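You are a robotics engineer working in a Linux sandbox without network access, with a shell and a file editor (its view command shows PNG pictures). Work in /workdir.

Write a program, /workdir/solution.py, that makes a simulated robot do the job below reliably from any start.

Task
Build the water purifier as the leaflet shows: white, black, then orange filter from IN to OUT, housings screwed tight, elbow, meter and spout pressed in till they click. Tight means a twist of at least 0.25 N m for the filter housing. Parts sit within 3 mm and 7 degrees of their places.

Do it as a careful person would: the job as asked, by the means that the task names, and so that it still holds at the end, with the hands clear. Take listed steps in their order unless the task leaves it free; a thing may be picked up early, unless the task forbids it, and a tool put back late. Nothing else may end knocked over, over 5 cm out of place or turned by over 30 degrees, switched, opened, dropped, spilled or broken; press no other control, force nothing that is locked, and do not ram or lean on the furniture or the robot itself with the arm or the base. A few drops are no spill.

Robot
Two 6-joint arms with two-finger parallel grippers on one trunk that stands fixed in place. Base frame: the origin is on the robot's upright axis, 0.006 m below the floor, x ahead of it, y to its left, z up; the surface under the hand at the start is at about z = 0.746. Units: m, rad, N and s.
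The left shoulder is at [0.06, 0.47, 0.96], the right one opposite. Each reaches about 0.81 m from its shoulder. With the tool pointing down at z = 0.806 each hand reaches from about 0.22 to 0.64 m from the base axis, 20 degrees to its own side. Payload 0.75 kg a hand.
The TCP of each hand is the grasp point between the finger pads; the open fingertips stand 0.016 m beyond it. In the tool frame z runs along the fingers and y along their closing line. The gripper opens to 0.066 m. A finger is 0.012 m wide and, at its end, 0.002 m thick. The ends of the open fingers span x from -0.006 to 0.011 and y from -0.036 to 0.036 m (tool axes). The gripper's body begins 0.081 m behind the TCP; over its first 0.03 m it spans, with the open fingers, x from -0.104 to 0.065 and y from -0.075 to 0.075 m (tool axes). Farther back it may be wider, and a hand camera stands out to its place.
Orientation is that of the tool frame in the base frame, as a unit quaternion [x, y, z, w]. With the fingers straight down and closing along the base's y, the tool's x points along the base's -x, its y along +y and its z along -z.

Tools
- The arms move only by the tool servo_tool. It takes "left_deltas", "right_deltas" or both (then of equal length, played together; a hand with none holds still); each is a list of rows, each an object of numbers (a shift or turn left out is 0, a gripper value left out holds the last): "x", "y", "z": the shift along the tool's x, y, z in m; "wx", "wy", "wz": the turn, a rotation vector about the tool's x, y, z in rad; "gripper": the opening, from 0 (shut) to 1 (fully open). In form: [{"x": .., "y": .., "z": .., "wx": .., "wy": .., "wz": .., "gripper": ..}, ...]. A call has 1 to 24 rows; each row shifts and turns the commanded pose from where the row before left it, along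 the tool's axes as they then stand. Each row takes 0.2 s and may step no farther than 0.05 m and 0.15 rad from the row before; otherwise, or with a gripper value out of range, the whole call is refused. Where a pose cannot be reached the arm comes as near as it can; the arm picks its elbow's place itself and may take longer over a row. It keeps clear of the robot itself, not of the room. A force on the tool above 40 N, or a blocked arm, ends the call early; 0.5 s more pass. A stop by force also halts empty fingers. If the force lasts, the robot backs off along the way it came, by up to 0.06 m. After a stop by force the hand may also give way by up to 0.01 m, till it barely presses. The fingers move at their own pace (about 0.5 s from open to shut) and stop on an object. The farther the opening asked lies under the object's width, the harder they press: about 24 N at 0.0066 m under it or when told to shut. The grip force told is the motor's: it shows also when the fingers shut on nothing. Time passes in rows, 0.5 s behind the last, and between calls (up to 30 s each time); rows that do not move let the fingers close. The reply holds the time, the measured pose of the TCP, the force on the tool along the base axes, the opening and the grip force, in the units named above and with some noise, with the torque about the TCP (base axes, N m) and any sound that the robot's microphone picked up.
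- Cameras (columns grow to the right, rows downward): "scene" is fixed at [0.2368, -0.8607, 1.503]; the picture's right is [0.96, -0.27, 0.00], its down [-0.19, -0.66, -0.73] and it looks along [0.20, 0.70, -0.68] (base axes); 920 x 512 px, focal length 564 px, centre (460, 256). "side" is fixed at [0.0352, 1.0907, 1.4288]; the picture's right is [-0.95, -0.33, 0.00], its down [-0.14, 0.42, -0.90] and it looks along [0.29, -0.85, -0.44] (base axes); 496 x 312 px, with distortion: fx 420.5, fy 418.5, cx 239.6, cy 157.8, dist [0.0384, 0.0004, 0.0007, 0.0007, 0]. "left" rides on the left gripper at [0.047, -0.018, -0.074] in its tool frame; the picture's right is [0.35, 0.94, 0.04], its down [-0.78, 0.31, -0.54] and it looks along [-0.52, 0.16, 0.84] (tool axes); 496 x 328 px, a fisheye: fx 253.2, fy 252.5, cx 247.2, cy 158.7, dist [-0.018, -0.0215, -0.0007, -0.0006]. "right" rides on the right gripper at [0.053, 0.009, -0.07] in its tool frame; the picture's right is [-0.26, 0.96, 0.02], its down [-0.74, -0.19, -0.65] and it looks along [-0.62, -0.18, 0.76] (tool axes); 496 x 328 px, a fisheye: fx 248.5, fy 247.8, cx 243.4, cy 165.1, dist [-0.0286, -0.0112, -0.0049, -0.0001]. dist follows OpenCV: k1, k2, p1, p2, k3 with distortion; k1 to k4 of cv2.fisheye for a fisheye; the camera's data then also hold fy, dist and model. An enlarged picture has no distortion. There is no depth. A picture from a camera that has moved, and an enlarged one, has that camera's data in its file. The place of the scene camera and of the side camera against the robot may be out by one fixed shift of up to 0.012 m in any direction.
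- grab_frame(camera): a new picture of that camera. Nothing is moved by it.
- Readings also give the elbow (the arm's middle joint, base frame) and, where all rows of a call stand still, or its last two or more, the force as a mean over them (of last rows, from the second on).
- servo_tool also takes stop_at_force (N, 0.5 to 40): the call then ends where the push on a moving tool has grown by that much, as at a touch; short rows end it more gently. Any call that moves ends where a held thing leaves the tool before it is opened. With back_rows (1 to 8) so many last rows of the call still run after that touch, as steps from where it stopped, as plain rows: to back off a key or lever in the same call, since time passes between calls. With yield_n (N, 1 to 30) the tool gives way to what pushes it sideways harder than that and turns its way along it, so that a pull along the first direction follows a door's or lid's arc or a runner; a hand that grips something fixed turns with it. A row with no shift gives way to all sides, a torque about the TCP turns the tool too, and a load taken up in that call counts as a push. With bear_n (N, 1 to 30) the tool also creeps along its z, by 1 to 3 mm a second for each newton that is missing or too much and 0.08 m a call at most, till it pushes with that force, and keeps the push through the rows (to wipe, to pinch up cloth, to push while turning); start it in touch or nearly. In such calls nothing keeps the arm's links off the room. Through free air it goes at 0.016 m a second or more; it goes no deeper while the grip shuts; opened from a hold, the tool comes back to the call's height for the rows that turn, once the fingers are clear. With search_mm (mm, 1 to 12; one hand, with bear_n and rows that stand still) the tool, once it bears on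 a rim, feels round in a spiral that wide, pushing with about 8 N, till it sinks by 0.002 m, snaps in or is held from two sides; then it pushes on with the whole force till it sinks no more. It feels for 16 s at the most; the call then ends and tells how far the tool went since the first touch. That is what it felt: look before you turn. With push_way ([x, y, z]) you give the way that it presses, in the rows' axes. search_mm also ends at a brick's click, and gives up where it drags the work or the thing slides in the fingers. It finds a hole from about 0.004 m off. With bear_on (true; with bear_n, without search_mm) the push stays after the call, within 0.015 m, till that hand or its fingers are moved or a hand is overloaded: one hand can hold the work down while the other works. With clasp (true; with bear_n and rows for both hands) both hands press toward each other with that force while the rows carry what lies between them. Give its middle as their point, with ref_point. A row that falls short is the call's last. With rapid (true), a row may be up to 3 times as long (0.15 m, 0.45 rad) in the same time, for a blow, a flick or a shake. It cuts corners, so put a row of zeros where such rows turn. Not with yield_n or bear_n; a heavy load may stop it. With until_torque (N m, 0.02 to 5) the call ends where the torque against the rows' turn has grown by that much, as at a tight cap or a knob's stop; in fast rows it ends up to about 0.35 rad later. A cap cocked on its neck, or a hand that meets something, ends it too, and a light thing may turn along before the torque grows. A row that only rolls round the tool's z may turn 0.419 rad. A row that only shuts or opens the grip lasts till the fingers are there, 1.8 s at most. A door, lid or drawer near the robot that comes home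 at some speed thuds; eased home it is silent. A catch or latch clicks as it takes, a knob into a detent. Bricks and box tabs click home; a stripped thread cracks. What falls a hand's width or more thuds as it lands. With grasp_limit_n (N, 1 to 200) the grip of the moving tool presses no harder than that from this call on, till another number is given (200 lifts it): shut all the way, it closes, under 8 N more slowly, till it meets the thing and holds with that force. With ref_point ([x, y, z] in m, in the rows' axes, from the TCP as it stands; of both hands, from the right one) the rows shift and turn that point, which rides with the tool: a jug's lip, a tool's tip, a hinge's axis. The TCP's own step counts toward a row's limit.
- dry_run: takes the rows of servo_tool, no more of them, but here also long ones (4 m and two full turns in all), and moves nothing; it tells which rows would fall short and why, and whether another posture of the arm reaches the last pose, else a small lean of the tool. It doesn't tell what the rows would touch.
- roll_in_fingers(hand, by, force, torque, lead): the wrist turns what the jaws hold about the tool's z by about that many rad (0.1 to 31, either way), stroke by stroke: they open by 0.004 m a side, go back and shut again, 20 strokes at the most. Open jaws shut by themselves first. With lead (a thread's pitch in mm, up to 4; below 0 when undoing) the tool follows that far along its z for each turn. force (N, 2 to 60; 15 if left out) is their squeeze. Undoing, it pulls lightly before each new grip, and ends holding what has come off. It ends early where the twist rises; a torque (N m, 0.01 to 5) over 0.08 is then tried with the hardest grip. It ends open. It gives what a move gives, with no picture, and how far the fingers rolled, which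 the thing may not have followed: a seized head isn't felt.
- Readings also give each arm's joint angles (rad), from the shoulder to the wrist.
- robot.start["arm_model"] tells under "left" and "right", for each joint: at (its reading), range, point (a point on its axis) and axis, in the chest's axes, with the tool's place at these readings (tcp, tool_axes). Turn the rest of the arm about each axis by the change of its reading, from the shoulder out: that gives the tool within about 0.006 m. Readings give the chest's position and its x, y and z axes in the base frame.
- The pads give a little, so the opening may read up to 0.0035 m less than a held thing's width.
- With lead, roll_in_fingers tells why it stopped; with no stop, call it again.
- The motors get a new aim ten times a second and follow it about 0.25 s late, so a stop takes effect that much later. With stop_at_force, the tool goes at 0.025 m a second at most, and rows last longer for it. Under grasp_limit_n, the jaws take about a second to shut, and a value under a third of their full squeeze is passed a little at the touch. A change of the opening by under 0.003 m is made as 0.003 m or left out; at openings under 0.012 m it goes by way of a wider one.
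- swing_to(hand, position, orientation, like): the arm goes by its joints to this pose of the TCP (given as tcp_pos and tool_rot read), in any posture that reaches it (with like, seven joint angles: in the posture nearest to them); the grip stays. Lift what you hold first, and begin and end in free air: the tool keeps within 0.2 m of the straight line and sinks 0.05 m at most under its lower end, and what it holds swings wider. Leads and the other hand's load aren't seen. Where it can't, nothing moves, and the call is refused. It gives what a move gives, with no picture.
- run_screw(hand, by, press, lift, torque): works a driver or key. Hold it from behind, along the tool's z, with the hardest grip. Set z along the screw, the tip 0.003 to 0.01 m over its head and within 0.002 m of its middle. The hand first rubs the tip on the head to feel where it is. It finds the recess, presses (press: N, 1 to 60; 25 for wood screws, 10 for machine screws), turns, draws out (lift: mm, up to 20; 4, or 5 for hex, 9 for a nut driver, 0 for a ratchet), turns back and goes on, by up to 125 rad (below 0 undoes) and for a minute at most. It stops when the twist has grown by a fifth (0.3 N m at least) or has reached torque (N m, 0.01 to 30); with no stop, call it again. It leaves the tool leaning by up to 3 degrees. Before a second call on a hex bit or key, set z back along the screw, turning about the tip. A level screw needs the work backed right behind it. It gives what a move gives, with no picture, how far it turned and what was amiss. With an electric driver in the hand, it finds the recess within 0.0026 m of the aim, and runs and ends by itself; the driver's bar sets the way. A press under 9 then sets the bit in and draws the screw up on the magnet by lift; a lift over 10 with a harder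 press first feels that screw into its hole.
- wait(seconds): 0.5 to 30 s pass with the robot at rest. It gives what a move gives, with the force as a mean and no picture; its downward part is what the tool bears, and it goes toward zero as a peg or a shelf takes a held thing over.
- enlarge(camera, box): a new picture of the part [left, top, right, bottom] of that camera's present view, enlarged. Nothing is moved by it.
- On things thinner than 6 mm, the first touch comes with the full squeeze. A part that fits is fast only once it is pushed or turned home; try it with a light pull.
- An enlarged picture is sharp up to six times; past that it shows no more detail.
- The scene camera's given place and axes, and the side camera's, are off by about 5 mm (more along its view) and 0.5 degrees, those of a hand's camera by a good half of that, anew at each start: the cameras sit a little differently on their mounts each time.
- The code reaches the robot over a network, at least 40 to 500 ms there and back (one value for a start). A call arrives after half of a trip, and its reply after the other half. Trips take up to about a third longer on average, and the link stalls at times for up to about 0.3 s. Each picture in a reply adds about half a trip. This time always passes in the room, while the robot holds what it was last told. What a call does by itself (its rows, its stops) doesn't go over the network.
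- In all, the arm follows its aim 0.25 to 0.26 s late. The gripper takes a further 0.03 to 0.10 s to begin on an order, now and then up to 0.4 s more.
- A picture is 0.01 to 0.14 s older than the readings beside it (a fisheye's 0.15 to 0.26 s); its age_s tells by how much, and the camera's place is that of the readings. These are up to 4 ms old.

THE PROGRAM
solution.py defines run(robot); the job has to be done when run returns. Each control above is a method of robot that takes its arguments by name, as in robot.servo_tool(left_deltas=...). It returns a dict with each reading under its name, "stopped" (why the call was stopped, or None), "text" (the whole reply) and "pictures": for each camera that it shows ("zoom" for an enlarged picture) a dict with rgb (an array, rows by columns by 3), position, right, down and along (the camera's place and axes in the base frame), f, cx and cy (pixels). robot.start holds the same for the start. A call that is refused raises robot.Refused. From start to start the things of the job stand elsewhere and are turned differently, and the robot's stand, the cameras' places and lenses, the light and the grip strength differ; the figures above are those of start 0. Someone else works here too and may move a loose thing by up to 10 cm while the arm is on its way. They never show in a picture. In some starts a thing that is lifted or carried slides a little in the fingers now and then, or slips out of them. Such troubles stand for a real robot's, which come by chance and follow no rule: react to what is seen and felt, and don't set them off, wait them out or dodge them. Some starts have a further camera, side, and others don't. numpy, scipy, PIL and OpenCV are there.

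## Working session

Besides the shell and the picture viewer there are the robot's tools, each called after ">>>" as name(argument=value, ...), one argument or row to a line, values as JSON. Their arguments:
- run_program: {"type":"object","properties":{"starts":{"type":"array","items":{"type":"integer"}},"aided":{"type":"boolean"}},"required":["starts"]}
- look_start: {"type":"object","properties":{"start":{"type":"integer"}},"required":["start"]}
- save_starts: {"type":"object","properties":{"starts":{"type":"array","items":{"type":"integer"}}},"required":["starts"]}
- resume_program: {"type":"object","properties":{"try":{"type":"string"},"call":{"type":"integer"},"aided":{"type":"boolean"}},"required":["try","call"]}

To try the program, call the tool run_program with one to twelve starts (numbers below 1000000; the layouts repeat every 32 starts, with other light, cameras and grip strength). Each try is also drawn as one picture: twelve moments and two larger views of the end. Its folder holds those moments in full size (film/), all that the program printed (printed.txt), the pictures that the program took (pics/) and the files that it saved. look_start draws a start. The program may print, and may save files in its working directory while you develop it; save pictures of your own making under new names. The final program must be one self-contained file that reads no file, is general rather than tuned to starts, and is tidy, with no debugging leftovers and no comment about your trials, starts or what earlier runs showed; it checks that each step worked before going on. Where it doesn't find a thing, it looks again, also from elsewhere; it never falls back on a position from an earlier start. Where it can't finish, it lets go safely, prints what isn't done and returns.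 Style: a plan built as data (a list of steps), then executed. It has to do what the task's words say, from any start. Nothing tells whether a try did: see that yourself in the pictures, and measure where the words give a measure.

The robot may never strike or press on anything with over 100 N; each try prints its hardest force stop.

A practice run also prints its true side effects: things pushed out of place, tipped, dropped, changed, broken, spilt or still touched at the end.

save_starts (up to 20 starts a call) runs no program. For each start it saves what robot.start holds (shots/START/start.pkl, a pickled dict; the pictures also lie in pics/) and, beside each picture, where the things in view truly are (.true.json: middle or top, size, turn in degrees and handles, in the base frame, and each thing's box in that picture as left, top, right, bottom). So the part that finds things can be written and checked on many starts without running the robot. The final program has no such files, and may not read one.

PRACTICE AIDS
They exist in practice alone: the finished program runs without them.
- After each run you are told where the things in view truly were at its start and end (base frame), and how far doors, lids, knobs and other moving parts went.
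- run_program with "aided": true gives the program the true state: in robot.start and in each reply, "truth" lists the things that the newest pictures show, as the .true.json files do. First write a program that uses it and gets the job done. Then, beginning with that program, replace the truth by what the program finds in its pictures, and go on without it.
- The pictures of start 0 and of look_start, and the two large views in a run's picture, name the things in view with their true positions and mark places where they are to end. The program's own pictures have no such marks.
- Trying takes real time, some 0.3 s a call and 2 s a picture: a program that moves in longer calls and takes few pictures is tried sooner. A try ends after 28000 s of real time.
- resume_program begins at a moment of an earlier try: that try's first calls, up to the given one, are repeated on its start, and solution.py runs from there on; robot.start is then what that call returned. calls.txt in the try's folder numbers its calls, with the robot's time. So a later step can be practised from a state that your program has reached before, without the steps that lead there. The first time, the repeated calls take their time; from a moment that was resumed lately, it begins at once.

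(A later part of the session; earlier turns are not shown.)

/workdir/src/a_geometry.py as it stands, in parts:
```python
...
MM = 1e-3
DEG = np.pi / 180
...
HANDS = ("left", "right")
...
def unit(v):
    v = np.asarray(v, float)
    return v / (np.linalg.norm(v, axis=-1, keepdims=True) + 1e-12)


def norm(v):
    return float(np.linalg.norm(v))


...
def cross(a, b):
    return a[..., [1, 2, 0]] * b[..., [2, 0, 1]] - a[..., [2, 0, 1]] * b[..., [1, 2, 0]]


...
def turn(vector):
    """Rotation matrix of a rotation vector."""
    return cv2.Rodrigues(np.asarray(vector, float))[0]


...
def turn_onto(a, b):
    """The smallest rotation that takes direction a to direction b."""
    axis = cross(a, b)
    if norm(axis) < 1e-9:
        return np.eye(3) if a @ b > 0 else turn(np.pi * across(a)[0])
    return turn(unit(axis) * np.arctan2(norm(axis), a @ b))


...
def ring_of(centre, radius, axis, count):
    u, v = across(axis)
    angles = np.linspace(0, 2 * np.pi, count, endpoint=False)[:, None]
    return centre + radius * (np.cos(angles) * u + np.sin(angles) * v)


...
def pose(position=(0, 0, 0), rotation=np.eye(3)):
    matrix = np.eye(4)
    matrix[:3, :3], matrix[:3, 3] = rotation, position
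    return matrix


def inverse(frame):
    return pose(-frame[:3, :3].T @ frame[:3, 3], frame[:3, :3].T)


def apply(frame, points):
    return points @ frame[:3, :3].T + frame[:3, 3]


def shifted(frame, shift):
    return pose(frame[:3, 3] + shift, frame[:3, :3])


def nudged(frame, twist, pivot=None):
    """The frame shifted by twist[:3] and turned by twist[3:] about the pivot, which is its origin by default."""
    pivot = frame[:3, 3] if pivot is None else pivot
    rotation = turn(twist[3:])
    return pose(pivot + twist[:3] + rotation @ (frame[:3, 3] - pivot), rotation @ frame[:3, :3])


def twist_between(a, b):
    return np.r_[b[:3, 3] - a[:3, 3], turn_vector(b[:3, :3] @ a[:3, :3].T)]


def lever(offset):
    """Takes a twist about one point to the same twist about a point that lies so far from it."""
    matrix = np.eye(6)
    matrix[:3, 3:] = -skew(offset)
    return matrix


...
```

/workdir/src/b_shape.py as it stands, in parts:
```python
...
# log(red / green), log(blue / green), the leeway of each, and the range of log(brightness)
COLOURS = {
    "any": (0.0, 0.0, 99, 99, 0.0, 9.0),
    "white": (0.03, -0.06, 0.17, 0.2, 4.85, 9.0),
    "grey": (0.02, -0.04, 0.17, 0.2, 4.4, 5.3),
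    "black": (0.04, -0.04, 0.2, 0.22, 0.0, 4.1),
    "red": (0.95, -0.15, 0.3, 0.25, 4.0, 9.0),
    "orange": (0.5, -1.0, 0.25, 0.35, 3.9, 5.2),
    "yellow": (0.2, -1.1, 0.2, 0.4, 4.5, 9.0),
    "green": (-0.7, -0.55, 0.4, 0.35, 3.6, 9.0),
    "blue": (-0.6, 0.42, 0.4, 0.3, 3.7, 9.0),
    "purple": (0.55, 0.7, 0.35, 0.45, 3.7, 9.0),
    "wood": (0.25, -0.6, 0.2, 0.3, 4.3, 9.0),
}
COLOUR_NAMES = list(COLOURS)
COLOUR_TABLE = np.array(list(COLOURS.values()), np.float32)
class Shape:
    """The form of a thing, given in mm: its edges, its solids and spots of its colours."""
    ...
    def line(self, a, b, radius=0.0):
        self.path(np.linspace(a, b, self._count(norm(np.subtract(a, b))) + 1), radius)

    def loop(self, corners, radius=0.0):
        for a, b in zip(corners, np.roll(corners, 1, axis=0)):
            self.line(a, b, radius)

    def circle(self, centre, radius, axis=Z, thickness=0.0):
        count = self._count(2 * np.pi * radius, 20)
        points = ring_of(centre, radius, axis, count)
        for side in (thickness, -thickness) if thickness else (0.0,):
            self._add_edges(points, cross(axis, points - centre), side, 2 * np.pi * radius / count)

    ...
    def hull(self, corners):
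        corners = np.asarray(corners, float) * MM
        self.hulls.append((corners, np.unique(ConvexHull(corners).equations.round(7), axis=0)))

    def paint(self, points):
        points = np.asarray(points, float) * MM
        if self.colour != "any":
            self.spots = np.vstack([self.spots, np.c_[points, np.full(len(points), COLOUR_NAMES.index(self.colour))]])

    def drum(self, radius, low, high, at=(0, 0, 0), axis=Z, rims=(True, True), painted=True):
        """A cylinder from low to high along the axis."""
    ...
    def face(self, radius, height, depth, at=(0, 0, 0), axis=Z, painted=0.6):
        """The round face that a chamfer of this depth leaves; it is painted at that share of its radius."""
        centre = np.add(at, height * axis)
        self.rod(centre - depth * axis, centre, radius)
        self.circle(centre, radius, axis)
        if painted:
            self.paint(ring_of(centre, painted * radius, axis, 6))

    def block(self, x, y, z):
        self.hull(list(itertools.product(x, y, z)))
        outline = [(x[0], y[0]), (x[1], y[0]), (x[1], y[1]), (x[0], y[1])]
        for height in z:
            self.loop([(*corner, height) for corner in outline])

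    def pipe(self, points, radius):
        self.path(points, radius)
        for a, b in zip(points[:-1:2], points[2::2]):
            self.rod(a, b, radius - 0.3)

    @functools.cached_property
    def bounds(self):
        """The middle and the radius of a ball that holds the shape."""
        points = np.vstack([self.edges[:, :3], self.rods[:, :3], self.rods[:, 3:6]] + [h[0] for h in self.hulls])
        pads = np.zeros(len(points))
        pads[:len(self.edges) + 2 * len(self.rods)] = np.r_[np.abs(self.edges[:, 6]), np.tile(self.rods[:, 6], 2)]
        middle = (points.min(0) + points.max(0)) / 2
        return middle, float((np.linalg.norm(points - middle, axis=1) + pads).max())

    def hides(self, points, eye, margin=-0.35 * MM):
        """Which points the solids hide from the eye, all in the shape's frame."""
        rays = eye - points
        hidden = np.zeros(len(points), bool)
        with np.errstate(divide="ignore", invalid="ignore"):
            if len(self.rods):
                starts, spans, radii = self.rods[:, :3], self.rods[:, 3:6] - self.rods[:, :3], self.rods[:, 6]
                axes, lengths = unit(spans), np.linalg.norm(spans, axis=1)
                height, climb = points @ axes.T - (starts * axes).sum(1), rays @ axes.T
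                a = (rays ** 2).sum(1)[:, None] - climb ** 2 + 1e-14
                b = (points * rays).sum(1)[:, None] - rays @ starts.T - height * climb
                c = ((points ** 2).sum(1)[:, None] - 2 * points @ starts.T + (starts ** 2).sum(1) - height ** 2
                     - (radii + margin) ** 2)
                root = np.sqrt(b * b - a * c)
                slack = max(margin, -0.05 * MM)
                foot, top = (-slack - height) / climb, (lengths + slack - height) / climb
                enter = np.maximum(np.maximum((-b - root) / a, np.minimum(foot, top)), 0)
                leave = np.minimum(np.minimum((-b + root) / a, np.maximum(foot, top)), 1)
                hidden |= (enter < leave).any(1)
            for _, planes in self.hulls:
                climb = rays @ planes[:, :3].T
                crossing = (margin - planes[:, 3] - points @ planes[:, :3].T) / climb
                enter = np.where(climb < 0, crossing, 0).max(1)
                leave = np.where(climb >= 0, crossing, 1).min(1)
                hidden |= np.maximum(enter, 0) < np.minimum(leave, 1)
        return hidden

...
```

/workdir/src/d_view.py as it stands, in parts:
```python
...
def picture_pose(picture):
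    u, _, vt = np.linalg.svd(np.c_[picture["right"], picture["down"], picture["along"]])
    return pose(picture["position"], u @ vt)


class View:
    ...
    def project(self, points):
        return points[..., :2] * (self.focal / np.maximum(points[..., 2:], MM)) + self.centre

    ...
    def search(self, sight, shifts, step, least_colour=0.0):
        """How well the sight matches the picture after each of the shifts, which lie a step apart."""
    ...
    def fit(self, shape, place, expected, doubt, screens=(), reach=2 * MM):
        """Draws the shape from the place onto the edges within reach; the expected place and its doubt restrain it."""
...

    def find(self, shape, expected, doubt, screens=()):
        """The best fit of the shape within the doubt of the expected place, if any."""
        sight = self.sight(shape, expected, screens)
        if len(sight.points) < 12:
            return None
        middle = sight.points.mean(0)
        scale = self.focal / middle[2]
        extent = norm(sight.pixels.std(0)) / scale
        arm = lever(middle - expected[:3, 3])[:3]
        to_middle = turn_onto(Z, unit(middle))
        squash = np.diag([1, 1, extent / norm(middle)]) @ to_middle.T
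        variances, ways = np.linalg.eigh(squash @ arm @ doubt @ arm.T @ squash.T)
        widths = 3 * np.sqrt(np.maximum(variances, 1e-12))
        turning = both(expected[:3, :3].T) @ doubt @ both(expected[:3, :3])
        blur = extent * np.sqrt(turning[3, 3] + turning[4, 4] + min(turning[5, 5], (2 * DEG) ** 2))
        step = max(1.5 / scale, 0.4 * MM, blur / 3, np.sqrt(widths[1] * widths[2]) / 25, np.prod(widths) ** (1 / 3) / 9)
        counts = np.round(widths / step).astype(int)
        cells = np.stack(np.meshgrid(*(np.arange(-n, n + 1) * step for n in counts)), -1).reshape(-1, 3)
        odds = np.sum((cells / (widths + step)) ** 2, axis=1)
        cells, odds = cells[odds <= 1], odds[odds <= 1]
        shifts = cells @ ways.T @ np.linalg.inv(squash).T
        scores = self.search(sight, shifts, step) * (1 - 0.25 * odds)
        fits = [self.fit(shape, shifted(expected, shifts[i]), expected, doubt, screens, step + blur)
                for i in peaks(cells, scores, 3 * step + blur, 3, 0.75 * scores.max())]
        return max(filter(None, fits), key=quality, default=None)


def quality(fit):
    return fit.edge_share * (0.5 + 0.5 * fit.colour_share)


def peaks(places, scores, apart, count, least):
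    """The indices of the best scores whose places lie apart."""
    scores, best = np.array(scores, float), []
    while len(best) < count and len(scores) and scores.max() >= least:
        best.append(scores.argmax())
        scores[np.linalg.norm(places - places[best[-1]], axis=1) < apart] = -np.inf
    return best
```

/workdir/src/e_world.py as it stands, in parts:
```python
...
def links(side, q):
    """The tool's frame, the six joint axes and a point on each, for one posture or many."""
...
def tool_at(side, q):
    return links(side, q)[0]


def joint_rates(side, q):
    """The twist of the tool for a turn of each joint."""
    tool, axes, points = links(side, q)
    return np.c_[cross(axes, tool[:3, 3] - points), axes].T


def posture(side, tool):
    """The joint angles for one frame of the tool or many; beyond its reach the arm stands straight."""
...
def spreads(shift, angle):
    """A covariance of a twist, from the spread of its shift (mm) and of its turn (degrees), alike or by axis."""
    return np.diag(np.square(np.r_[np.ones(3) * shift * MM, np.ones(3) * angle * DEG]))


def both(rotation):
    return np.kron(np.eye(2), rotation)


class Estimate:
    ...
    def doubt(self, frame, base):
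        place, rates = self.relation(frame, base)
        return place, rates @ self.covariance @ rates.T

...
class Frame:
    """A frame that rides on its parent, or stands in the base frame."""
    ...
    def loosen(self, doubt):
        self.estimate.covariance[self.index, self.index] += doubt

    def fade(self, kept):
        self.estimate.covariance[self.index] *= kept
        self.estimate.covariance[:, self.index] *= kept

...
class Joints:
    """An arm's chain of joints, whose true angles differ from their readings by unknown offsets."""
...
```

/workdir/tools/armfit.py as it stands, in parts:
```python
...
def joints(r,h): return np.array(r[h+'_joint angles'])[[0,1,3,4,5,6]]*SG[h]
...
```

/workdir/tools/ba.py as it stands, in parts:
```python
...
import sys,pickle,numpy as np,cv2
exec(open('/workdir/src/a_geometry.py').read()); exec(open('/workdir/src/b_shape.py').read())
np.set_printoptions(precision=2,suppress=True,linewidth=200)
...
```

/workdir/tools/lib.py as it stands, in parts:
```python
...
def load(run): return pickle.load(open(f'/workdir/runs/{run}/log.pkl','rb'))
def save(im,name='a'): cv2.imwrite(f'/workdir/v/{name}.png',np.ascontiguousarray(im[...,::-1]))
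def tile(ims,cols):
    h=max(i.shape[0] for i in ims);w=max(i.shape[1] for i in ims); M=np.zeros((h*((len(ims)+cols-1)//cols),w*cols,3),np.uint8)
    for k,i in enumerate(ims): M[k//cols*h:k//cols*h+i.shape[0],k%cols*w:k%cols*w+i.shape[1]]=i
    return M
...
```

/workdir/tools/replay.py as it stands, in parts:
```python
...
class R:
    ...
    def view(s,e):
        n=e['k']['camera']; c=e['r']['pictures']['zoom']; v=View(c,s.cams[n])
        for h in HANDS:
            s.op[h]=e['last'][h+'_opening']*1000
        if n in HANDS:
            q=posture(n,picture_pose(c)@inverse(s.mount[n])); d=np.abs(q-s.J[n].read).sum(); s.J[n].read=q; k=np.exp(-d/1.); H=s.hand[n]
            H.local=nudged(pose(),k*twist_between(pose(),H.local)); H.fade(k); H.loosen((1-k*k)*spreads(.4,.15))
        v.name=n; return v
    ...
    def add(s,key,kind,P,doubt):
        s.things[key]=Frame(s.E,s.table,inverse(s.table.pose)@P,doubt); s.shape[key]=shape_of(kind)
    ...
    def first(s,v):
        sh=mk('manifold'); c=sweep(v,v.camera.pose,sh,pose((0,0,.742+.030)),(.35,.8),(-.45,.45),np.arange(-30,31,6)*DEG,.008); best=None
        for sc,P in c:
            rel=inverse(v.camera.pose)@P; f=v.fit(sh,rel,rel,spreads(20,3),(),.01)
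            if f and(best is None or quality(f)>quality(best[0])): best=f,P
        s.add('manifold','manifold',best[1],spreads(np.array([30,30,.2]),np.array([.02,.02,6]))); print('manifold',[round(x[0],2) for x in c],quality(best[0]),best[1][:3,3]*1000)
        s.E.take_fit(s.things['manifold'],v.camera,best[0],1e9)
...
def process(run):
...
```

View /workdir/v/a.png

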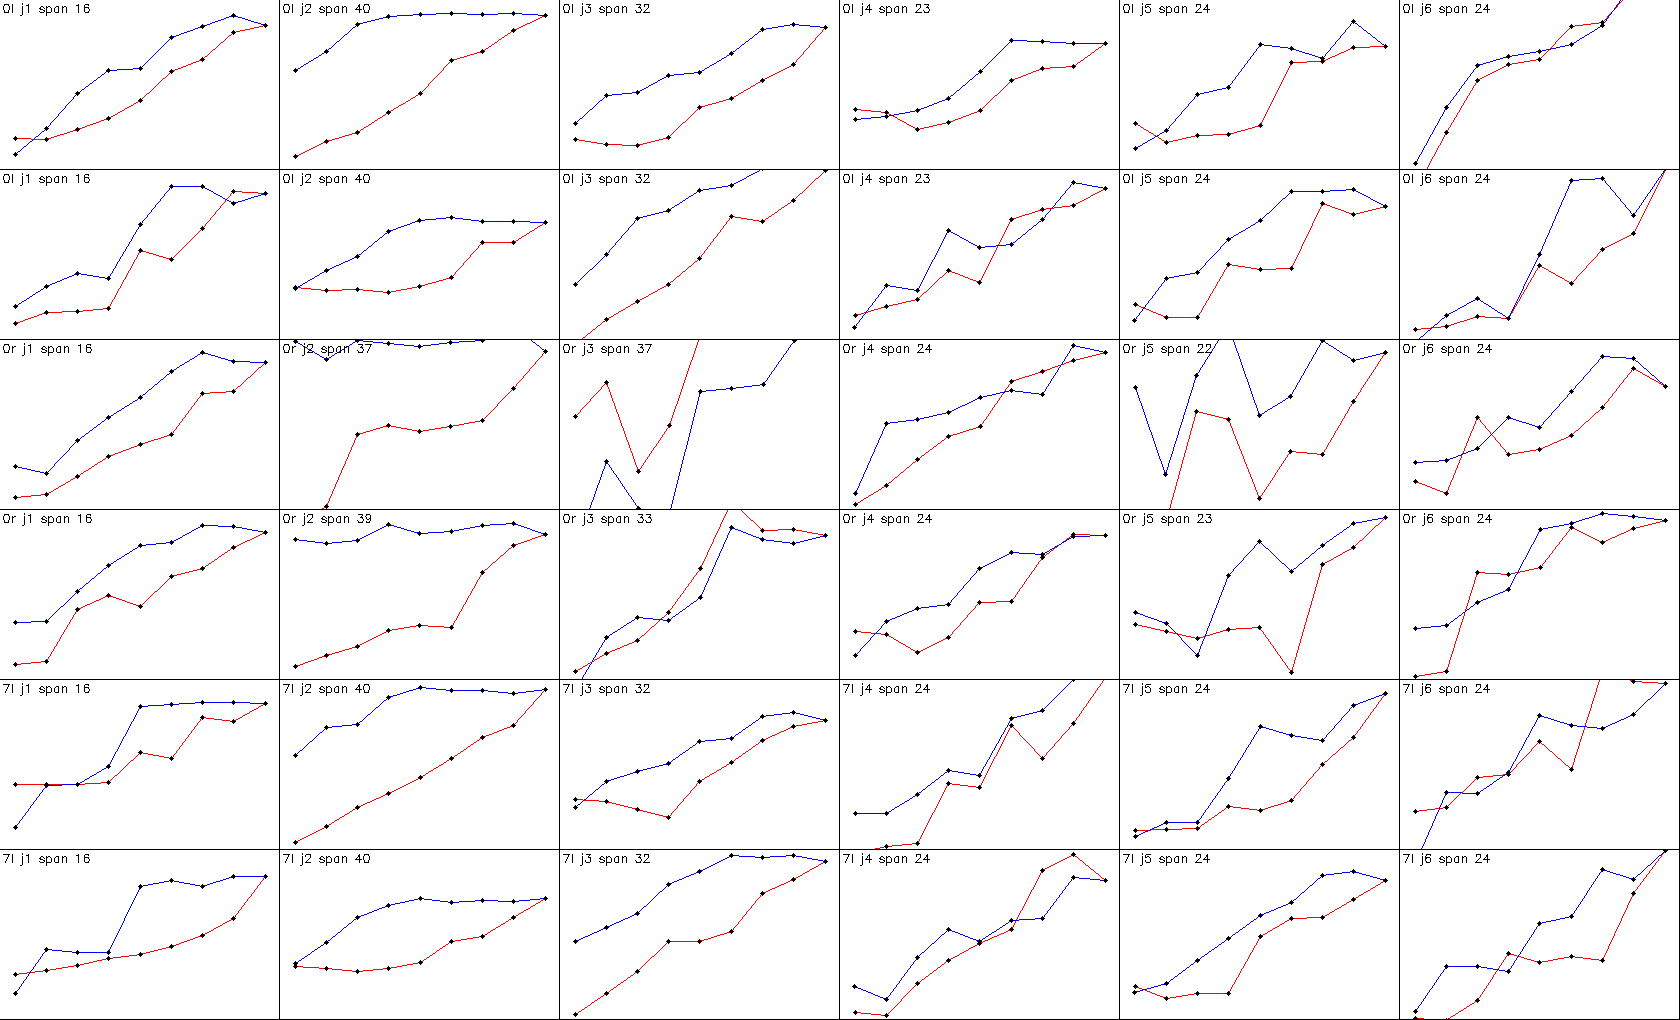

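```bash
cd /workdir; cat > /tmp/s.py <<'E'
exec(open('/workdir/tools/lib.py').read())
def tool(r,h): return pose(r[h+'_tcp_pos'],Rotation.from_quat(r[h+'_tool_rot']).as_matrix())
R=[]
for run,st in(('006_start0',0),('006_start7',7)):
    L=load(run); S=pickle.load(open(f'shots/{st}/start.pkl','rb'))
    for h in HANDS:
        T0=tool(S,h); E=pose(T0[:3,3]+[0,0,.007],np.diag([-1.,1,-1]))@inverse(T0); D=[(t,E@tool_at(h,a),tool(r,h),r) for t,hh,a,r in L if hh==h and t!='wait']
        idx=[i for i in range(1,len(D)) if D[i][0]=='small' and D[i-1][0]!='small']
        for i in idx:
            e=np.array([twist_between(d[1],d[2]) for d in D[i:i+16]]); q=posture(h,D[i][2]); Rz=both(turn(-Z*q[0])); e=e@Rz.T
            R+=[e[3:8],e[11:16]]
R=np.array(R)*1e3
for k in(1,2,3,4): print(k,(R[:,k:]-R[:,:-k]).reshape(-1,6).std(0)/2**.5)
print(D[5][3]['text'][-300:]); print([round(b[3]['time']-a[3]['time'],2) for a,b in zip(D[1:],D[2:18])])
E
python3 /tmp/s.py
```

```text
1 [0.42 0.46 1.13 2.15 3.06 2.28]
2 [0.5  0.47 1.6  2.27 3.68 2.36]
3 [0.51 0.43 2.06 2.36 4.02 2.55]
4 [0.55 0.53 2.18 2.22 4.28 2.27]
g: 0.066
right_finger_force: 0.0
right_joint angles: [0.984, 0.815, 0.0, 0.546, 0.278, 1.429, -0.161]
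right_elbow: [0.2041, -0.254, 1.122]
right joints allow a turn about the tool's z of: [3.142, -2.793]
chest position: [0.0, 0.0, 0.96]
chest axes: [[1.0, 0.0, 0.0], [0.0, 1.0, 0.0], [0.0, 0.0, 1.0]]
[2.6, 0.9, 0.8, 0.8, 0.8, 0.9, 1.2, 0.8, 0.8, 0.8, 0.8, 1.0, 0.8, 0.9, 0.8, 0.9]
```

```bash
cd /workdir
python3 - <<'E'
p='src/b_shape.py'; s=open(p).read()
a=s.index('COLOURS = {'); b=s.index('COLOUR_NAMES')
s=s[:a]+'''COLOURS = {
    "any": (0.0, 0.0, 99, 99, 0.0, 9.0),
    "white": (0.02, -0.08, 0.14, 0.16, 4.7, 9.0),
    "grey": (0.02, -0.04, 0.14, 0.15, 4.45, 5.45),
    "black": (0.06, -0.08, 0.18, 0.18, 0.0, 4.15),
    "red": (0.72, -0.18, 0.24, 0.17, 4.2, 9.0),
    "orange": (0.36, -0.85, 0.22, 0.38, 3.7, 4.9),
    "yellow": (0.17, -1.0, 0.2, 0.42, 4.45, 9.0),
    "green": (-0.56, -0.43, 0.36, 0.26, 3.7, 9.0),
    "blue": (-0.42, 0.3, 0.33, 0.24, 3.8, 9.0),
    "purple": (0.38, 0.42, 0.3, 0.35, 3.8, 9.0),
    "wood": (0.13, -0.42, 0.17, 0.25, 4.4, 9.0),
}
'''+s[b:]
s=s.replace('''    def hides(''','''    @functools.cached_property
    def skin(self):
        """Points all over the round solids."""
        return np.vstack([ring_of(centre, rod[6], unit(rod[3:6] - rod[:3]), 12 if rod[6] > 4 * MM else 4)
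                          for rod in self.rods
                          for centre in np.linspace(rod[:3], rod[3:6], 2 + int(norm(rod[3:6] - rod[:3]) / 0.02))])

    def hides(''')
open(p,'w').write(s)
E
cat > src/c_models.py <<'E'


def manifold_shape():
    """Its frame: at the foot of the middle boss, x away from the ports, y toward IN, z up."""
    shape, edge = Shape(3.0), 6.3
    shape.colour = "white"
    corners = [(-96.2, -143.7), (36.2, -143.7), (36.2, 143.7), (-96.2, 143.7)]
    levels = (-edge, edge - 30)
    for level in levels:
        shape.loop([(*corner, level) for corner in corners], edge)
    for corner in corners:
        shape.line((*corner, levels[0]), (*corner, levels[1]), edge)
    shape.hull([np.add((*corner, level), edge * unit(way)) for corner in corners for level in levels
                for way in itertools.product((-1, 0, 1), repeat=3) if any(way)])
    shape.paint([(x, y, 0) for x in (-32, 32) for y in (-130, -45, 45, 130)])
    for (x, y, top), colour in zip(PORTS.values(), ("green", "grey", "blue")):
        shape.colour = "white"
        shape.drum(13, 0, top - 4, (x, y, 0), rims=(True, False), painted=False)
        shape.colour = colour
        shape.drum(12, top - 4, top, (x, y, 0), painted=False)
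        shape.circle((x, y, top), 8.2)
        shape.paint(ring_of((x, y, top), 10, Z, 6))
    shape.colour = "grey"
    for y in BOSSES.values():
        shape.drum(24.5, 0, 14, (0, y, 0), painted=False)
        shape.drum(7, 14, 32, (0, y, 0), rims=(False, True), painted=False)
        shape.paint(ring_of((0, y, 14), 16, Z, 4))
    for end in (1, -1):
        shape.hull(list(itertools.product((-44, -16), (140 * end, 170 * end), (-30, -24))))
    return shape


def ring_shape():
    shape = Shape(3.0)
    shape.colour = "red"
    shape.circle((0, 0, 2.5), 27.3, Z, 2.6)
    centres = ring_of((0, 0, 2.5), 27.3, Z, 16)
    for a, b in zip(centres, np.roll(centres, 1, axis=0)):
        shape.rod(a, b, 2.2)
    shape.paint(centres + 2 * Z)
    return shape


def filter_shape(colour):
    shape = Shape(2.5)
    shape.colour = colour
    shape.drum(19, 6, 89, rims=(False, False))
    shape.colour = "grey"
    for low, end in ((0, 0), (89, 95)):
        shape.drum(19.5, low, low + 6, painted=False)
        shape.circle((0, 0, end), 8.5)
        shape.paint(ring_of((0, 0, end), 14, Z, 6))
    return shape


def plug_shape():
    shape = Shape(2.0)
    shape.colour = "yellow"
    shape.drum(7.1, 0, 8.5, rims=(True, False), painted=False)
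    shape.drum(12, 8.5, 16)
    shape.rod((0, 0, 16), (0, 0, 17), 11)
    shape.paint(np.vstack([ring_of((0, 0, 17), 7, Z, 6), ring_of((0, 0, 0), 4, Z, 3)]))
    return shape


def insert_shape(side_colour, end_colour):
    shape = Shape(1.5)
    shape.colour = side_colour
    shape.drum(6.1, 1, 17)
    shape.colour = end_colour
    shape.face(5.2, 18, 1)
    shape.face(5.2, 0, 1, axis=-Z)
    return shape


def meter_shape():
    shape = Shape(2.0)
    shape.colour = "orange"
    shape.drum(6, 0, 17, rims=(True, False))
    shape.drum(9.3, 17, 27.2, rims=(True, False), painted=False)
    shape.colour = "black"
    shape.drum(19, 27.2, 40.3)
    shape.colour = "white"
    shape.face(16.5, 41.7, 1.4)
    return shape


def bend(radius, height, angle, count):
    angles = np.linspace(0, angle, count)
    return np.c_[radius * (1 - np.cos(angles)), 0 * angles, height + radius * np.sin(angles)]


def elbow_shape():
    shape = Shape(2.0)
    shape.colour = "green"
    shape.drum(6.1, 0, 16.8, rims=(True, False))
    shape.drum(9.5, 16.8, 23.8)
    shape.drum(8.5, 23.8, 32.2, rims=(False, False))
    shape.pipe(bend(8.5, 32.2, np.pi / 2, 9), 8.5)
    shape.drum(8.5, 8.5, 20.3, (0, 0, 40.7), X, rims=(False, True))
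    shape.colour = "white"
    shape.drum(7, 20.3, 24.4, (0, 0, 40.7), X, rims=(False, True))
    return shape


def spout_shape():
    shape = Shape(2.5)
    shape.drum(6, 0, 16, rims=(True, False))
    shape.drum(9.5, 16, 23)
    shape.drum(5.9, 23, 83.2, rims=(False, False))
    shape.pipe(bend(24.9, 83.2, np.pi, 25), 5.9)
    shape.drum(5.9, 68.2, 83.2, (49.8, 0, 0), rims=(True, False))
    return shape


def housing_shape():
    shape = Shape(3.5)
    shape.drum(28.5, 16, 100, rims=(False, False))
    shape.colour = "blue"
    shape.drum(29.4, 0, 16)
    shape.circle((0, 0, 0), 26.4)
    shape.drum(29.3, 100, 120)
    shape.face(26.3, 123, 3)
    return shape


def holder_shape():
    shape = Shape(3.0)
    shape.colour = "wood"
    shape.block((-22, 22), (-85, 85), (0, 5))
    for y in HOLDER_SOCKETS:
        shape.drum(13, 5, 23, (0, y, 0), painted=False)
        shape.circle((0, y, 23), 6.5)
        shape.paint(ring_of((0, y, 23), 9.5, Z, 4))
    return shape


def rack_shape():
    shape = Shape(5.0)
    shape.colour = "wood"
    shape.block((-30, 30), (-125, 125), (0, 4.5))
    for x in (-14, 14):
        shape.block((x - 3.8, x + 3.8), (-125, 125), (4.5, RACK_HEIGHT))
        shape.paint([(x, y, RACK_HEIGHT) for y in (-90, -45, 0, 45, 90)])
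    return shape


def leaflet_shape():
    """The board leans back from its foot, which lies along y."""
    shape, up = Shape(12.0), np.array([np.sin(30 * DEG), 0, np.cos(30 * DEG)])
    shape.colour = "white"
    corners = [y * Y + rise * up + 3 * Z for y, rise in ((-210, 0), (210, 0), (210, 297), (-210, 297))]
    shape.loop(corners)
    shape.hull(corners + [(150, y, 0) for y in (-170, 170)])
    shape.paint([y * Y + rise * up + 4 * Z for y, rise in itertools.product((-202, 202), (20, 100, 180, 280))])
    return shape


@functools.lru_cache(maxsize=16)
def fingers_shape(opening):
    """Both fingers in the tool's frame, at an opening in mm."""
    shape = Shape(1.5)
    shape.colour = "black"
    for side in (1, -1):
        corners = (FINGER + (0, opening / 2, 0)) * (1, side, 1)
        for a, b in ((0, 1), (1, 4), (2, 5)):
            shape.line(corners[a], corners[b])
        shape.hull(corners)
        shape.paint((np.array([(3, 1.2, 5), (0, 2.2, -5), (6, 2.2, -5)]) + (0, opening / 2, 0)) * (1, side, 1))
    return shape


BOSSES = {"white": 90, "black": 0, "orange": -90}
PORTS = {"IN": (-78, 125, 38), "METER": (-78, 45, 20), "OUT": (-78, -125, 38)}
HOLDER_SOCKETS = (-60, 0, 60)
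RACK_HEIGHT = 13.8
MANIFOLD_HEIGHT = 30
# Corners of a finger, with y counted outward from half the opening.
FINGER = np.array([(8.45, 0, 16.3), (-1.55, 0, 16.3), (8.45, 1.4, 16.3), (-1.55, 1.4, 16.3), (-18.3, 4.7, -29.7),
                   (14.5, 15.3, -14.7), (19.6, 7, -40), (19, 26, -40), (-21, 6, -40), (-21, 14, -40)])

# A place for the fingers: the point between the pads (mm), the width there, how far that point lies from the
# fingertips, and the way that the fingers close in the part's frame, or None for any way across its axis.
Grip = namedtuple("Grip", "point width bite closing", defaults=(None,))
# A kind of thing: what points down as it stands or lies on the table, the likeliest first.
Kind = namedtuple("Kind", "shape downs grips round", defaults=((-Z,), (), False))

FILTER_GRIPS = (Grip((0, 0, 83), 38.5, 10), Grip((0, 0, 65), 38, 10))
INSERT_GRIPS = (Grip((0, 0, 13.5), 12, 4),)
KINDS = {
    "manifold": Kind(manifold_shape()),
    "leaflet": Kind(leaflet_shape()),
    "holder": Kind(holder_shape()),
    "rack": Kind(rack_shape()),
    "ring": Kind(ring_shape(), (-Z,), (Grip((0, 0, 3.5), 59.5, 3),), True),
    **{f"{colour} filter": Kind(filter_shape(colour), (-Z, X), FILTER_GRIPS, True) for colour in BOSSES},
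    "plug": Kind(plug_shape(), (-Z, Z, X - 0.55 * Z, X), (Grip((0, 0, 14), 24, 3),), True),
    "housing": Kind(housing_shape(), (X, -Z, Z), (Grip((0, 0, 110), 58.6, 10), Grip((0, 0, 85), 57, 10)), True),
    "strainer": Kind(insert_shape("any", "grey"), (-Z, X), INSERT_GRIPS, True),
    "restrictor": Kind(insert_shape("purple", "purple"), (-Z, X), INSERT_GRIPS, True),
    "meter": Kind(meter_shape(), (-Z, Z, X - 0.48 * Z), (Grip((0, 0, 34), 38, 7),), True),
    "elbow": Kind(elbow_shape(), (Y - 0.05 * Z, -Y - 0.05 * Z), (Grip((8, 0, 37), 33, 6, X), Grip((0, 0, 32), 17, 6, Y))),
    "spout": Kind(spout_shape(), (Y, -Y), (Grip((0, 0, 78), 11.8, 8), Grip((0, 0, 42), 11.8, 8))),
}


def resting(shape, down):
    """The pose of a shape that rests on the plane z = 0 with its middle over the origin."""
    rotation = turn_onto(unit(down), -Z)
    middle = rotation @ shape.bounds[0] * (abs(down[2]) < 1)
    lowest = min([(corners @ rotation[2]).min() for corners, _ in shape.hulls] or [(shape.skin @ rotation[2]).min()])
    return pose((-middle[0], -middle[1], -lowest), rotation)
E
python3 - <<'E'
p='/workdir/src/d_view.py'; s=open(p).read()
a=s.index('    def find('); b=s.index('def quality')
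s=s[:a]+'''    def find(self, shape, expected, doubt, screens=()):
        """The best fit of the shape within the doubt of the expected place, if any."""
        sight = self.sight(shape, expected, screens)
        if len(sight.points) < 12:
            return None
        middle = sight.points.mean(0)
        scale = self.focal / middle[2]
        extent = norm(sight.pixels.std(0)) / scale
        slopes = self.slopes(sight, middle) / scale
        moves = slopes.T @ slopes / len(slopes)
        bends = moves[3:, 3:] - moves[3:, :2] @ np.linalg.solve(moves[:2, :2] + 1e-4 * np.eye(2), moves[:2, 3:])
        root = np.linalg.cholesky(doubt[3:, 3:] + 1e-10 * np.eye(3))
        strengths, ways = np.linalg.eigh(root.T @ bends @ root)
        blur, widest = np.sqrt(np.maximum(strengths[1:], 0)) * 2
        blur = max(blur, 2 / scale, widest / 5)
        swing = doubt[:, 3:] @ np.linalg.solve(root.T, ways[:, 2])
        turns = int(1.3 * widest / blur)
        narrow = doubt - np.outer(swing, swing) * (1 - 1 / (1 + 2 * turns) ** 2)
        arm = lever(middle - expected[:3, 3])[:3]
        shifts, odds, step = shift_grid(arm @ narrow @ arm.T, middle, extent, max(1.5 / scale, 0.4 * MM, blur / 2))
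        guesses, scores = [], []
        for sigmas in np.arange(-turns, turns + 1) * 2 * blur / max(widest, 1e-9):
            place = nudged(expected, swing * sigmas)
            found = self.search(self.sight(shape, place, screens) if sigmas else sight, shifts, step)
            found *= 1 - 0.02 * (odds + sigmas ** 2)
            for i in peaks(shifts, found, 3 * step + blur, 2, 0):
                guesses.append(shifted(place, shifts[i]))
                scores.append(found[i])
        fits = [self.fit(shape, guesses[i], expected, doubt, screens, step + blur)
                for i in np.argsort(scores)[::-1][:3] if scores[i] > 0.8 * max(scores)]
        return max(filter(None, fits), key=quality, default=None)


def shift_grid(covariance, middle, extent, finest):
    """Shifts that fill the doubt of a thing's place in the camera, their squared sigmas, and their step."""
    squash = np.diag([1, 1, extent / norm(middle)]) @ turn_onto(Z, unit(middle)).T
    variances, ways = np.linalg.eigh(squash @ covariance @ squash.T)
    widths = 3 * np.sqrt(np.maximum(variances, 1e-12))
    step = max(finest, np.sqrt(widths[1] * widths[2]) / 20, np.prod(widths) ** (1 / 3) / 7)
    lines = [np.arange(-count, count + 1) * step for count in np.round(widths / step).astype(int)]
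    cells = np.stack(np.meshgrid(*lines), -1).reshape(-1, 3)
    odds = np.sum((3 * cells / (widths + step)) ** 2, axis=1)
    return cells[odds <= 9] @ ways.T @ np.linalg.inv(squash).T, odds[odds <= 9], step


'''+s[b:]
open(p,'w').write(s)
E
cat > src/f_arm.py <<'E'

# -------------------------------------------------------------------------------------------------------- arms

FULL_OPENING = 66 * MM
SLACK = spreads(0.4, 0.15)
FRICTION = np.array([2, 12.5, 8, 2.5, 4, 2.5]) * 1e-3
STIFFNESS = np.array([100.0, 260, 230, 75, 50, 15])
JITTER = spreads(0.6, 0.16)
ROW_KEYS = ("x", "y", "z", "wx", "wy", "wz")
# Balls that cover the gripper's body: x, y, z and radius in the tool's frame, in mm.
BODY = np.array([(x, y, -97, 18) for x in (-19, 19) for y in (-30, 0, 30)]
                + [(x, y, -96, 17) for x in (-10, 10) for y in (-60, 60)]
                + [(0, 0, -130, 32), (0, 0, -165, 32), (0, 0, -200, 38), (-42, 0, -122, 18)]
                + [(x, y, z, 17) for x, z in ((-66, -108), (-88, -98), (-78, -126), (-97, -114)) for y in (-9, 9)])


def sag(side, q):
    """By how much the motors' aims must lie off a posture to bear the arm's weight."""
    tool, axes, points = links(side, q)
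    middle = tool[..., None, :3, 3] - 0.1 * tool[..., None, :3, 2]
    lags = (axes * cross(middle - points, Z)).sum(-1) * (0, 0.026, 0.024, 0.11, 0.06, 0)
    lags[..., 1] += 0.04 * (axes[..., 1, :] * cross(points[..., 2, :] - points[..., 1, :], Z)).sum(-1)
    return lags


def finger_balls(opening):
    """Balls that cover both fingers: points near the tips, larger ones behind."""
    balls = []
    for back in (0, 4, 9, 15, 22, 31):
        near, far, thick = 8.45 + 0.2 * back, -1.55 - 0.365 * back, 1.4 + 0.45 * back
        balls += [(x, y, 16.3 - back, 0) for x, y in ((near, 0.1 * back), (far, 0.1 * back), (near, thick),
                                                      (far, 0.6 * thick), ((near + far) / 2, 0.1 * back))]
    balls += [(-11, 10, -25, 6), (10, 13, -25, 8), (-13, 13, -40, 8), (11, 17, -40, 10), (-9, 17, -62, 13),
              (9, 17, -62, 13)]
    balls = np.array(balls) * MM + (0, opening / 2, 0, 0)
    return np.vstack([balls, balls * (1, -1, 1, 1)])


def step_size(a, b):
    """The size of the steps between frames, in rows at full pace."""
    cosine = ((a[..., :3, :3] * b[..., :3, :3]).sum((-1, -2)) - 1) / 2
    return np.maximum(np.linalg.norm(a[..., :3, 3] - b[..., :3, 3], axis=-1) / 0.048,
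                      np.arccos(np.clip(cosine, -1, 1)) / 0.145)


class Drive:
    """Learns how far an arm's joints trail their aims, and aims so that they arrive."""

    def __init__(self, side, q):
        self.side = side
        self.command = tool_at(side, q + sag(side, q))
        self.bias, self.friction, self.way = np.zeros(6), FRICTION.copy(), np.zeros(6)
        self.covariance = np.diag(np.square(np.r_[np.full(6, 3e-3), 0.25 * FRICTION, np.zeros(6)]))
        self.lose_command(q)

    def lose_command(self, q):
        """The commanded pose is known only roughly, as at the start or after a stop."""
        self.command, self.way = tool_at(self.side, q + sag(self.side, q)), np.zeros(6)
        to_origin = lever(-self.command[:3, 3])
        self.covariance[12:, 12:] += to_origin @ spreads(6, 1) @ to_origin.T

    def rows(self, q, path, push):
        """The rows that take the joints from q through the postures, with a push of the tool at the end."""
        rows = []
        for before, goal in zip([q] + list(path), path):
            self.way = np.where(np.abs(goal - before) > 0.7e-3, np.sign(goal - before), self.way)
            aim = goal + sag(self.side, goal) + self.bias + self.friction * self.way
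            target = tool_at(self.side, aim + joint_rates(self.side, goal).T @ push / STIFFNESS)
            twist, count = twist_between(self.command, target), int(step_size(self.command, target)) + 1
            for _ in range(count):
                local = both(self.command[:3, :3].T) @ twist / count
                rows.append(dict(zip(ROW_KEYS, local.round(6).tolist())))
                self.command = nudged(self.command, twist / count)
        return rows

    def learn(self, q, travel):
        """Takes in where the joints came to rest in free air, after so much travel."""
        self.covariance[:6, :6] += np.diag(np.square(1e-3 * np.array([1, 3, 2.5, 2, 2, 1.5]))) * min(0.03 + travel, 1)
        rates = joint_rates(self.side, q)
        miss = twist_between(tool_at(self.side, q + sag(self.side, q) + self.bias + self.friction * self.way),
                             self.command)
        slopes = np.c_[rates, rates * self.way, -lever(self.command[:3, 3])]
        noise = JITTER + rates @ np.diag(np.square(self.friction * (1.12 - np.abs(self.way)))) @ rates.T
        gain = np.linalg.solve(slopes @ self.covariance @ slopes.T + noise, slopes @ self.covariance).T
        step = gain @ miss
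        self.covariance -= gain @ slopes @ self.covariance
        self.bias += step[:6]
        self.friction = np.clip(self.friction + step[6:12], 0.3 * FRICTION, 2.5 * FRICTION)
        self.command = nudged(self.command, step[12:], np.zeros(3))


class Arm:
    """One arm. Its postures are the true joint angles, as far as they are known."""

    def __init__(self, estimate, side, start):
        self.side, self.load, self.opening = side, None, FULL_OPENING
        self.joints = Joints(estimate, side)
        self.wrist = Frame(estimate, self.joints, pose(), SLACK)
        self.hand = Frame(estimate, self.wrist, pose(), spreads(0.5, 0.2))
        tool = self.tool_in(start)
        self.joints.read = posture(side, tool)
        self.mount = inverse(tool) @ picture_pose(start["pictures"][side])
        self.camera = Frame(estimate, self.wrist, self.mount, spreads(3.5, 0.4))
        self.drive = Drive(side, self.joints.read)
        lens = self.mount[:3, 3] - 0.009 * self.mount[:3, 2]
        self.body = np.vstack([BODY * MM, np.r_[lens, 0.016], np.r_[lens * (0.65, 1, 1.15), 0.012]])

    @property
    def q(self):
        return self.joints.angles

    def tool_in(self, reply):
        return pose(reply[f"{self.side}_tcp_pos"], Rotation.from_quat(reply[f"{self.side}_tool_rot"]).as_matrix())

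    def read(self, tool):
        """Takes in a reading of the tool's pose; what was learnt of the arm's slack holds only nearby."""
        q = posture(self.side, tool)
        kept = np.exp(-np.abs(q - self.joints.read).sum() / 0.8)
        self.joints.read = q
        self.wrist.local = nudged(pose(), kept * twist_between(pose(), self.wrist.local))
        self.wrist.fade(kept)
        self.wrist.loosen((1 - kept ** 2) * SLACK)

    def posture(self, hand):
        return posture(self.side, hand @ inverse(self.wrist.local @ self.hand.local))

    def hand_at(self, q):
        return tool_at(self.side, q) @ self.wrist.local @ self.hand.local

    def balls(self, q, opening, load=None):
        """The middles of balls that cover the forearm, the gripper and points of a load, and their radii."""
        tool, _, points = links(self.side, q)
        local = np.vstack([finger_balls(opening), self.body] + ([] if load is None else [np.c_[load, 0 * load[:, 0]]]))
        middles = local[:, :3] @ np.swapaxes(tool[..., :3, :3], -1, -2) + tool[..., None, :3, 3]
        shares = np.linspace(0.15, 1, 6)[:, None]
        forearm = points[..., None, 3, :] * (1 - shares) + points[..., None, 2, :] * shares
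        return np.concatenate([middles, forearm], -2), np.r_[local[:, 3], np.full(len(shares), 0.036)]

    def screens(self, own_view):
        """The shapes with which the arm hides things, and their poses."""
        screens = [(fingers_shape(round(self.opening / MM)), self.hand.pose)]
        if not own_view:
            tool, _, points = links(self.side, self.q)
            bulk = Shape()
            bulk.rod(points[1] / MM - 200 * Z, points[1] / MM, 60)
            for a, b in zip(points[1:4], [*points[2:4], apply(tool, -0.1 * Z)]):
                bulk.rod(a / MM, b / MM, 34)
            for box in (((-30, 30), (-75, 75), (-112, -81)), ((-105, -30), (-24, 24), (-135, -88)),
                        ((-20, 20), (-55, 55), (-81, -40)), ((20, 68), (-22, 22), (-95, -68))):
                bulk.hull(apply(tool, np.array(list(itertools.product(*box))) * MM) / MM)
            screens.append((bulk, pose()))
        return screens
E
cat > /tmp/s.py <<'E'
exec(open('/workdir/tools/replay.py').read())
W=process('005_start0'); ims=[]; prev=None
for i,e in enumerate(W.L):
    if e['name']=='enlarge' and e['tag']=='grip':
        v=W.view(e); r=e['last']; T=pose(r['right_tcp_pos'],Rotation.from_quat(r['right_tool_rot']).as_matrix()); W.J['right'].read=posture('right',T)
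        rel=inverse(v.camera.pose)@W.hand['right'].pose; m=W.mount['right']; lens=m[:3,3]-.009*m[:3,2]
        B=np.vstack([finger_balls(r['right_opening']),BODY*MM,np.r_[lens,.016],np.r_[lens*(.65,1,1.15),.012]]); P=apply(rel,B[:,:3]); px=v.project(P)
        im=(255*(v.image/255)**.6).astype(np.uint8); mask=np.zeros(im.shape[:2],np.uint8)
        for p,b,z in zip(px,B,P[:,2]):
            if b[3]>0: cv2.circle(mask,tuple(p.astype(int).tolist()),int(b[3]*v.focal/z),255,-1)
            else: cv2.circle(im,tuple(p.astype(int).tolist()),1,(255,255,0),-1)
        im[cv2.Canny(mask,50,100)>0]=(255,0,0); h,w=im.shape[:2]; k=min(h,w)//2
        ims.append(cv2.resize(im[h//2-k:h//2+k,w//2-k:w//2+k],(360,360),interpolation=cv2.INTER_AREA))
save(tile(ims,5))
E
python3 /tmp/s.py | tail -1
```

```text
holder 0.52 [415.36 178.19 746.51] 10
```

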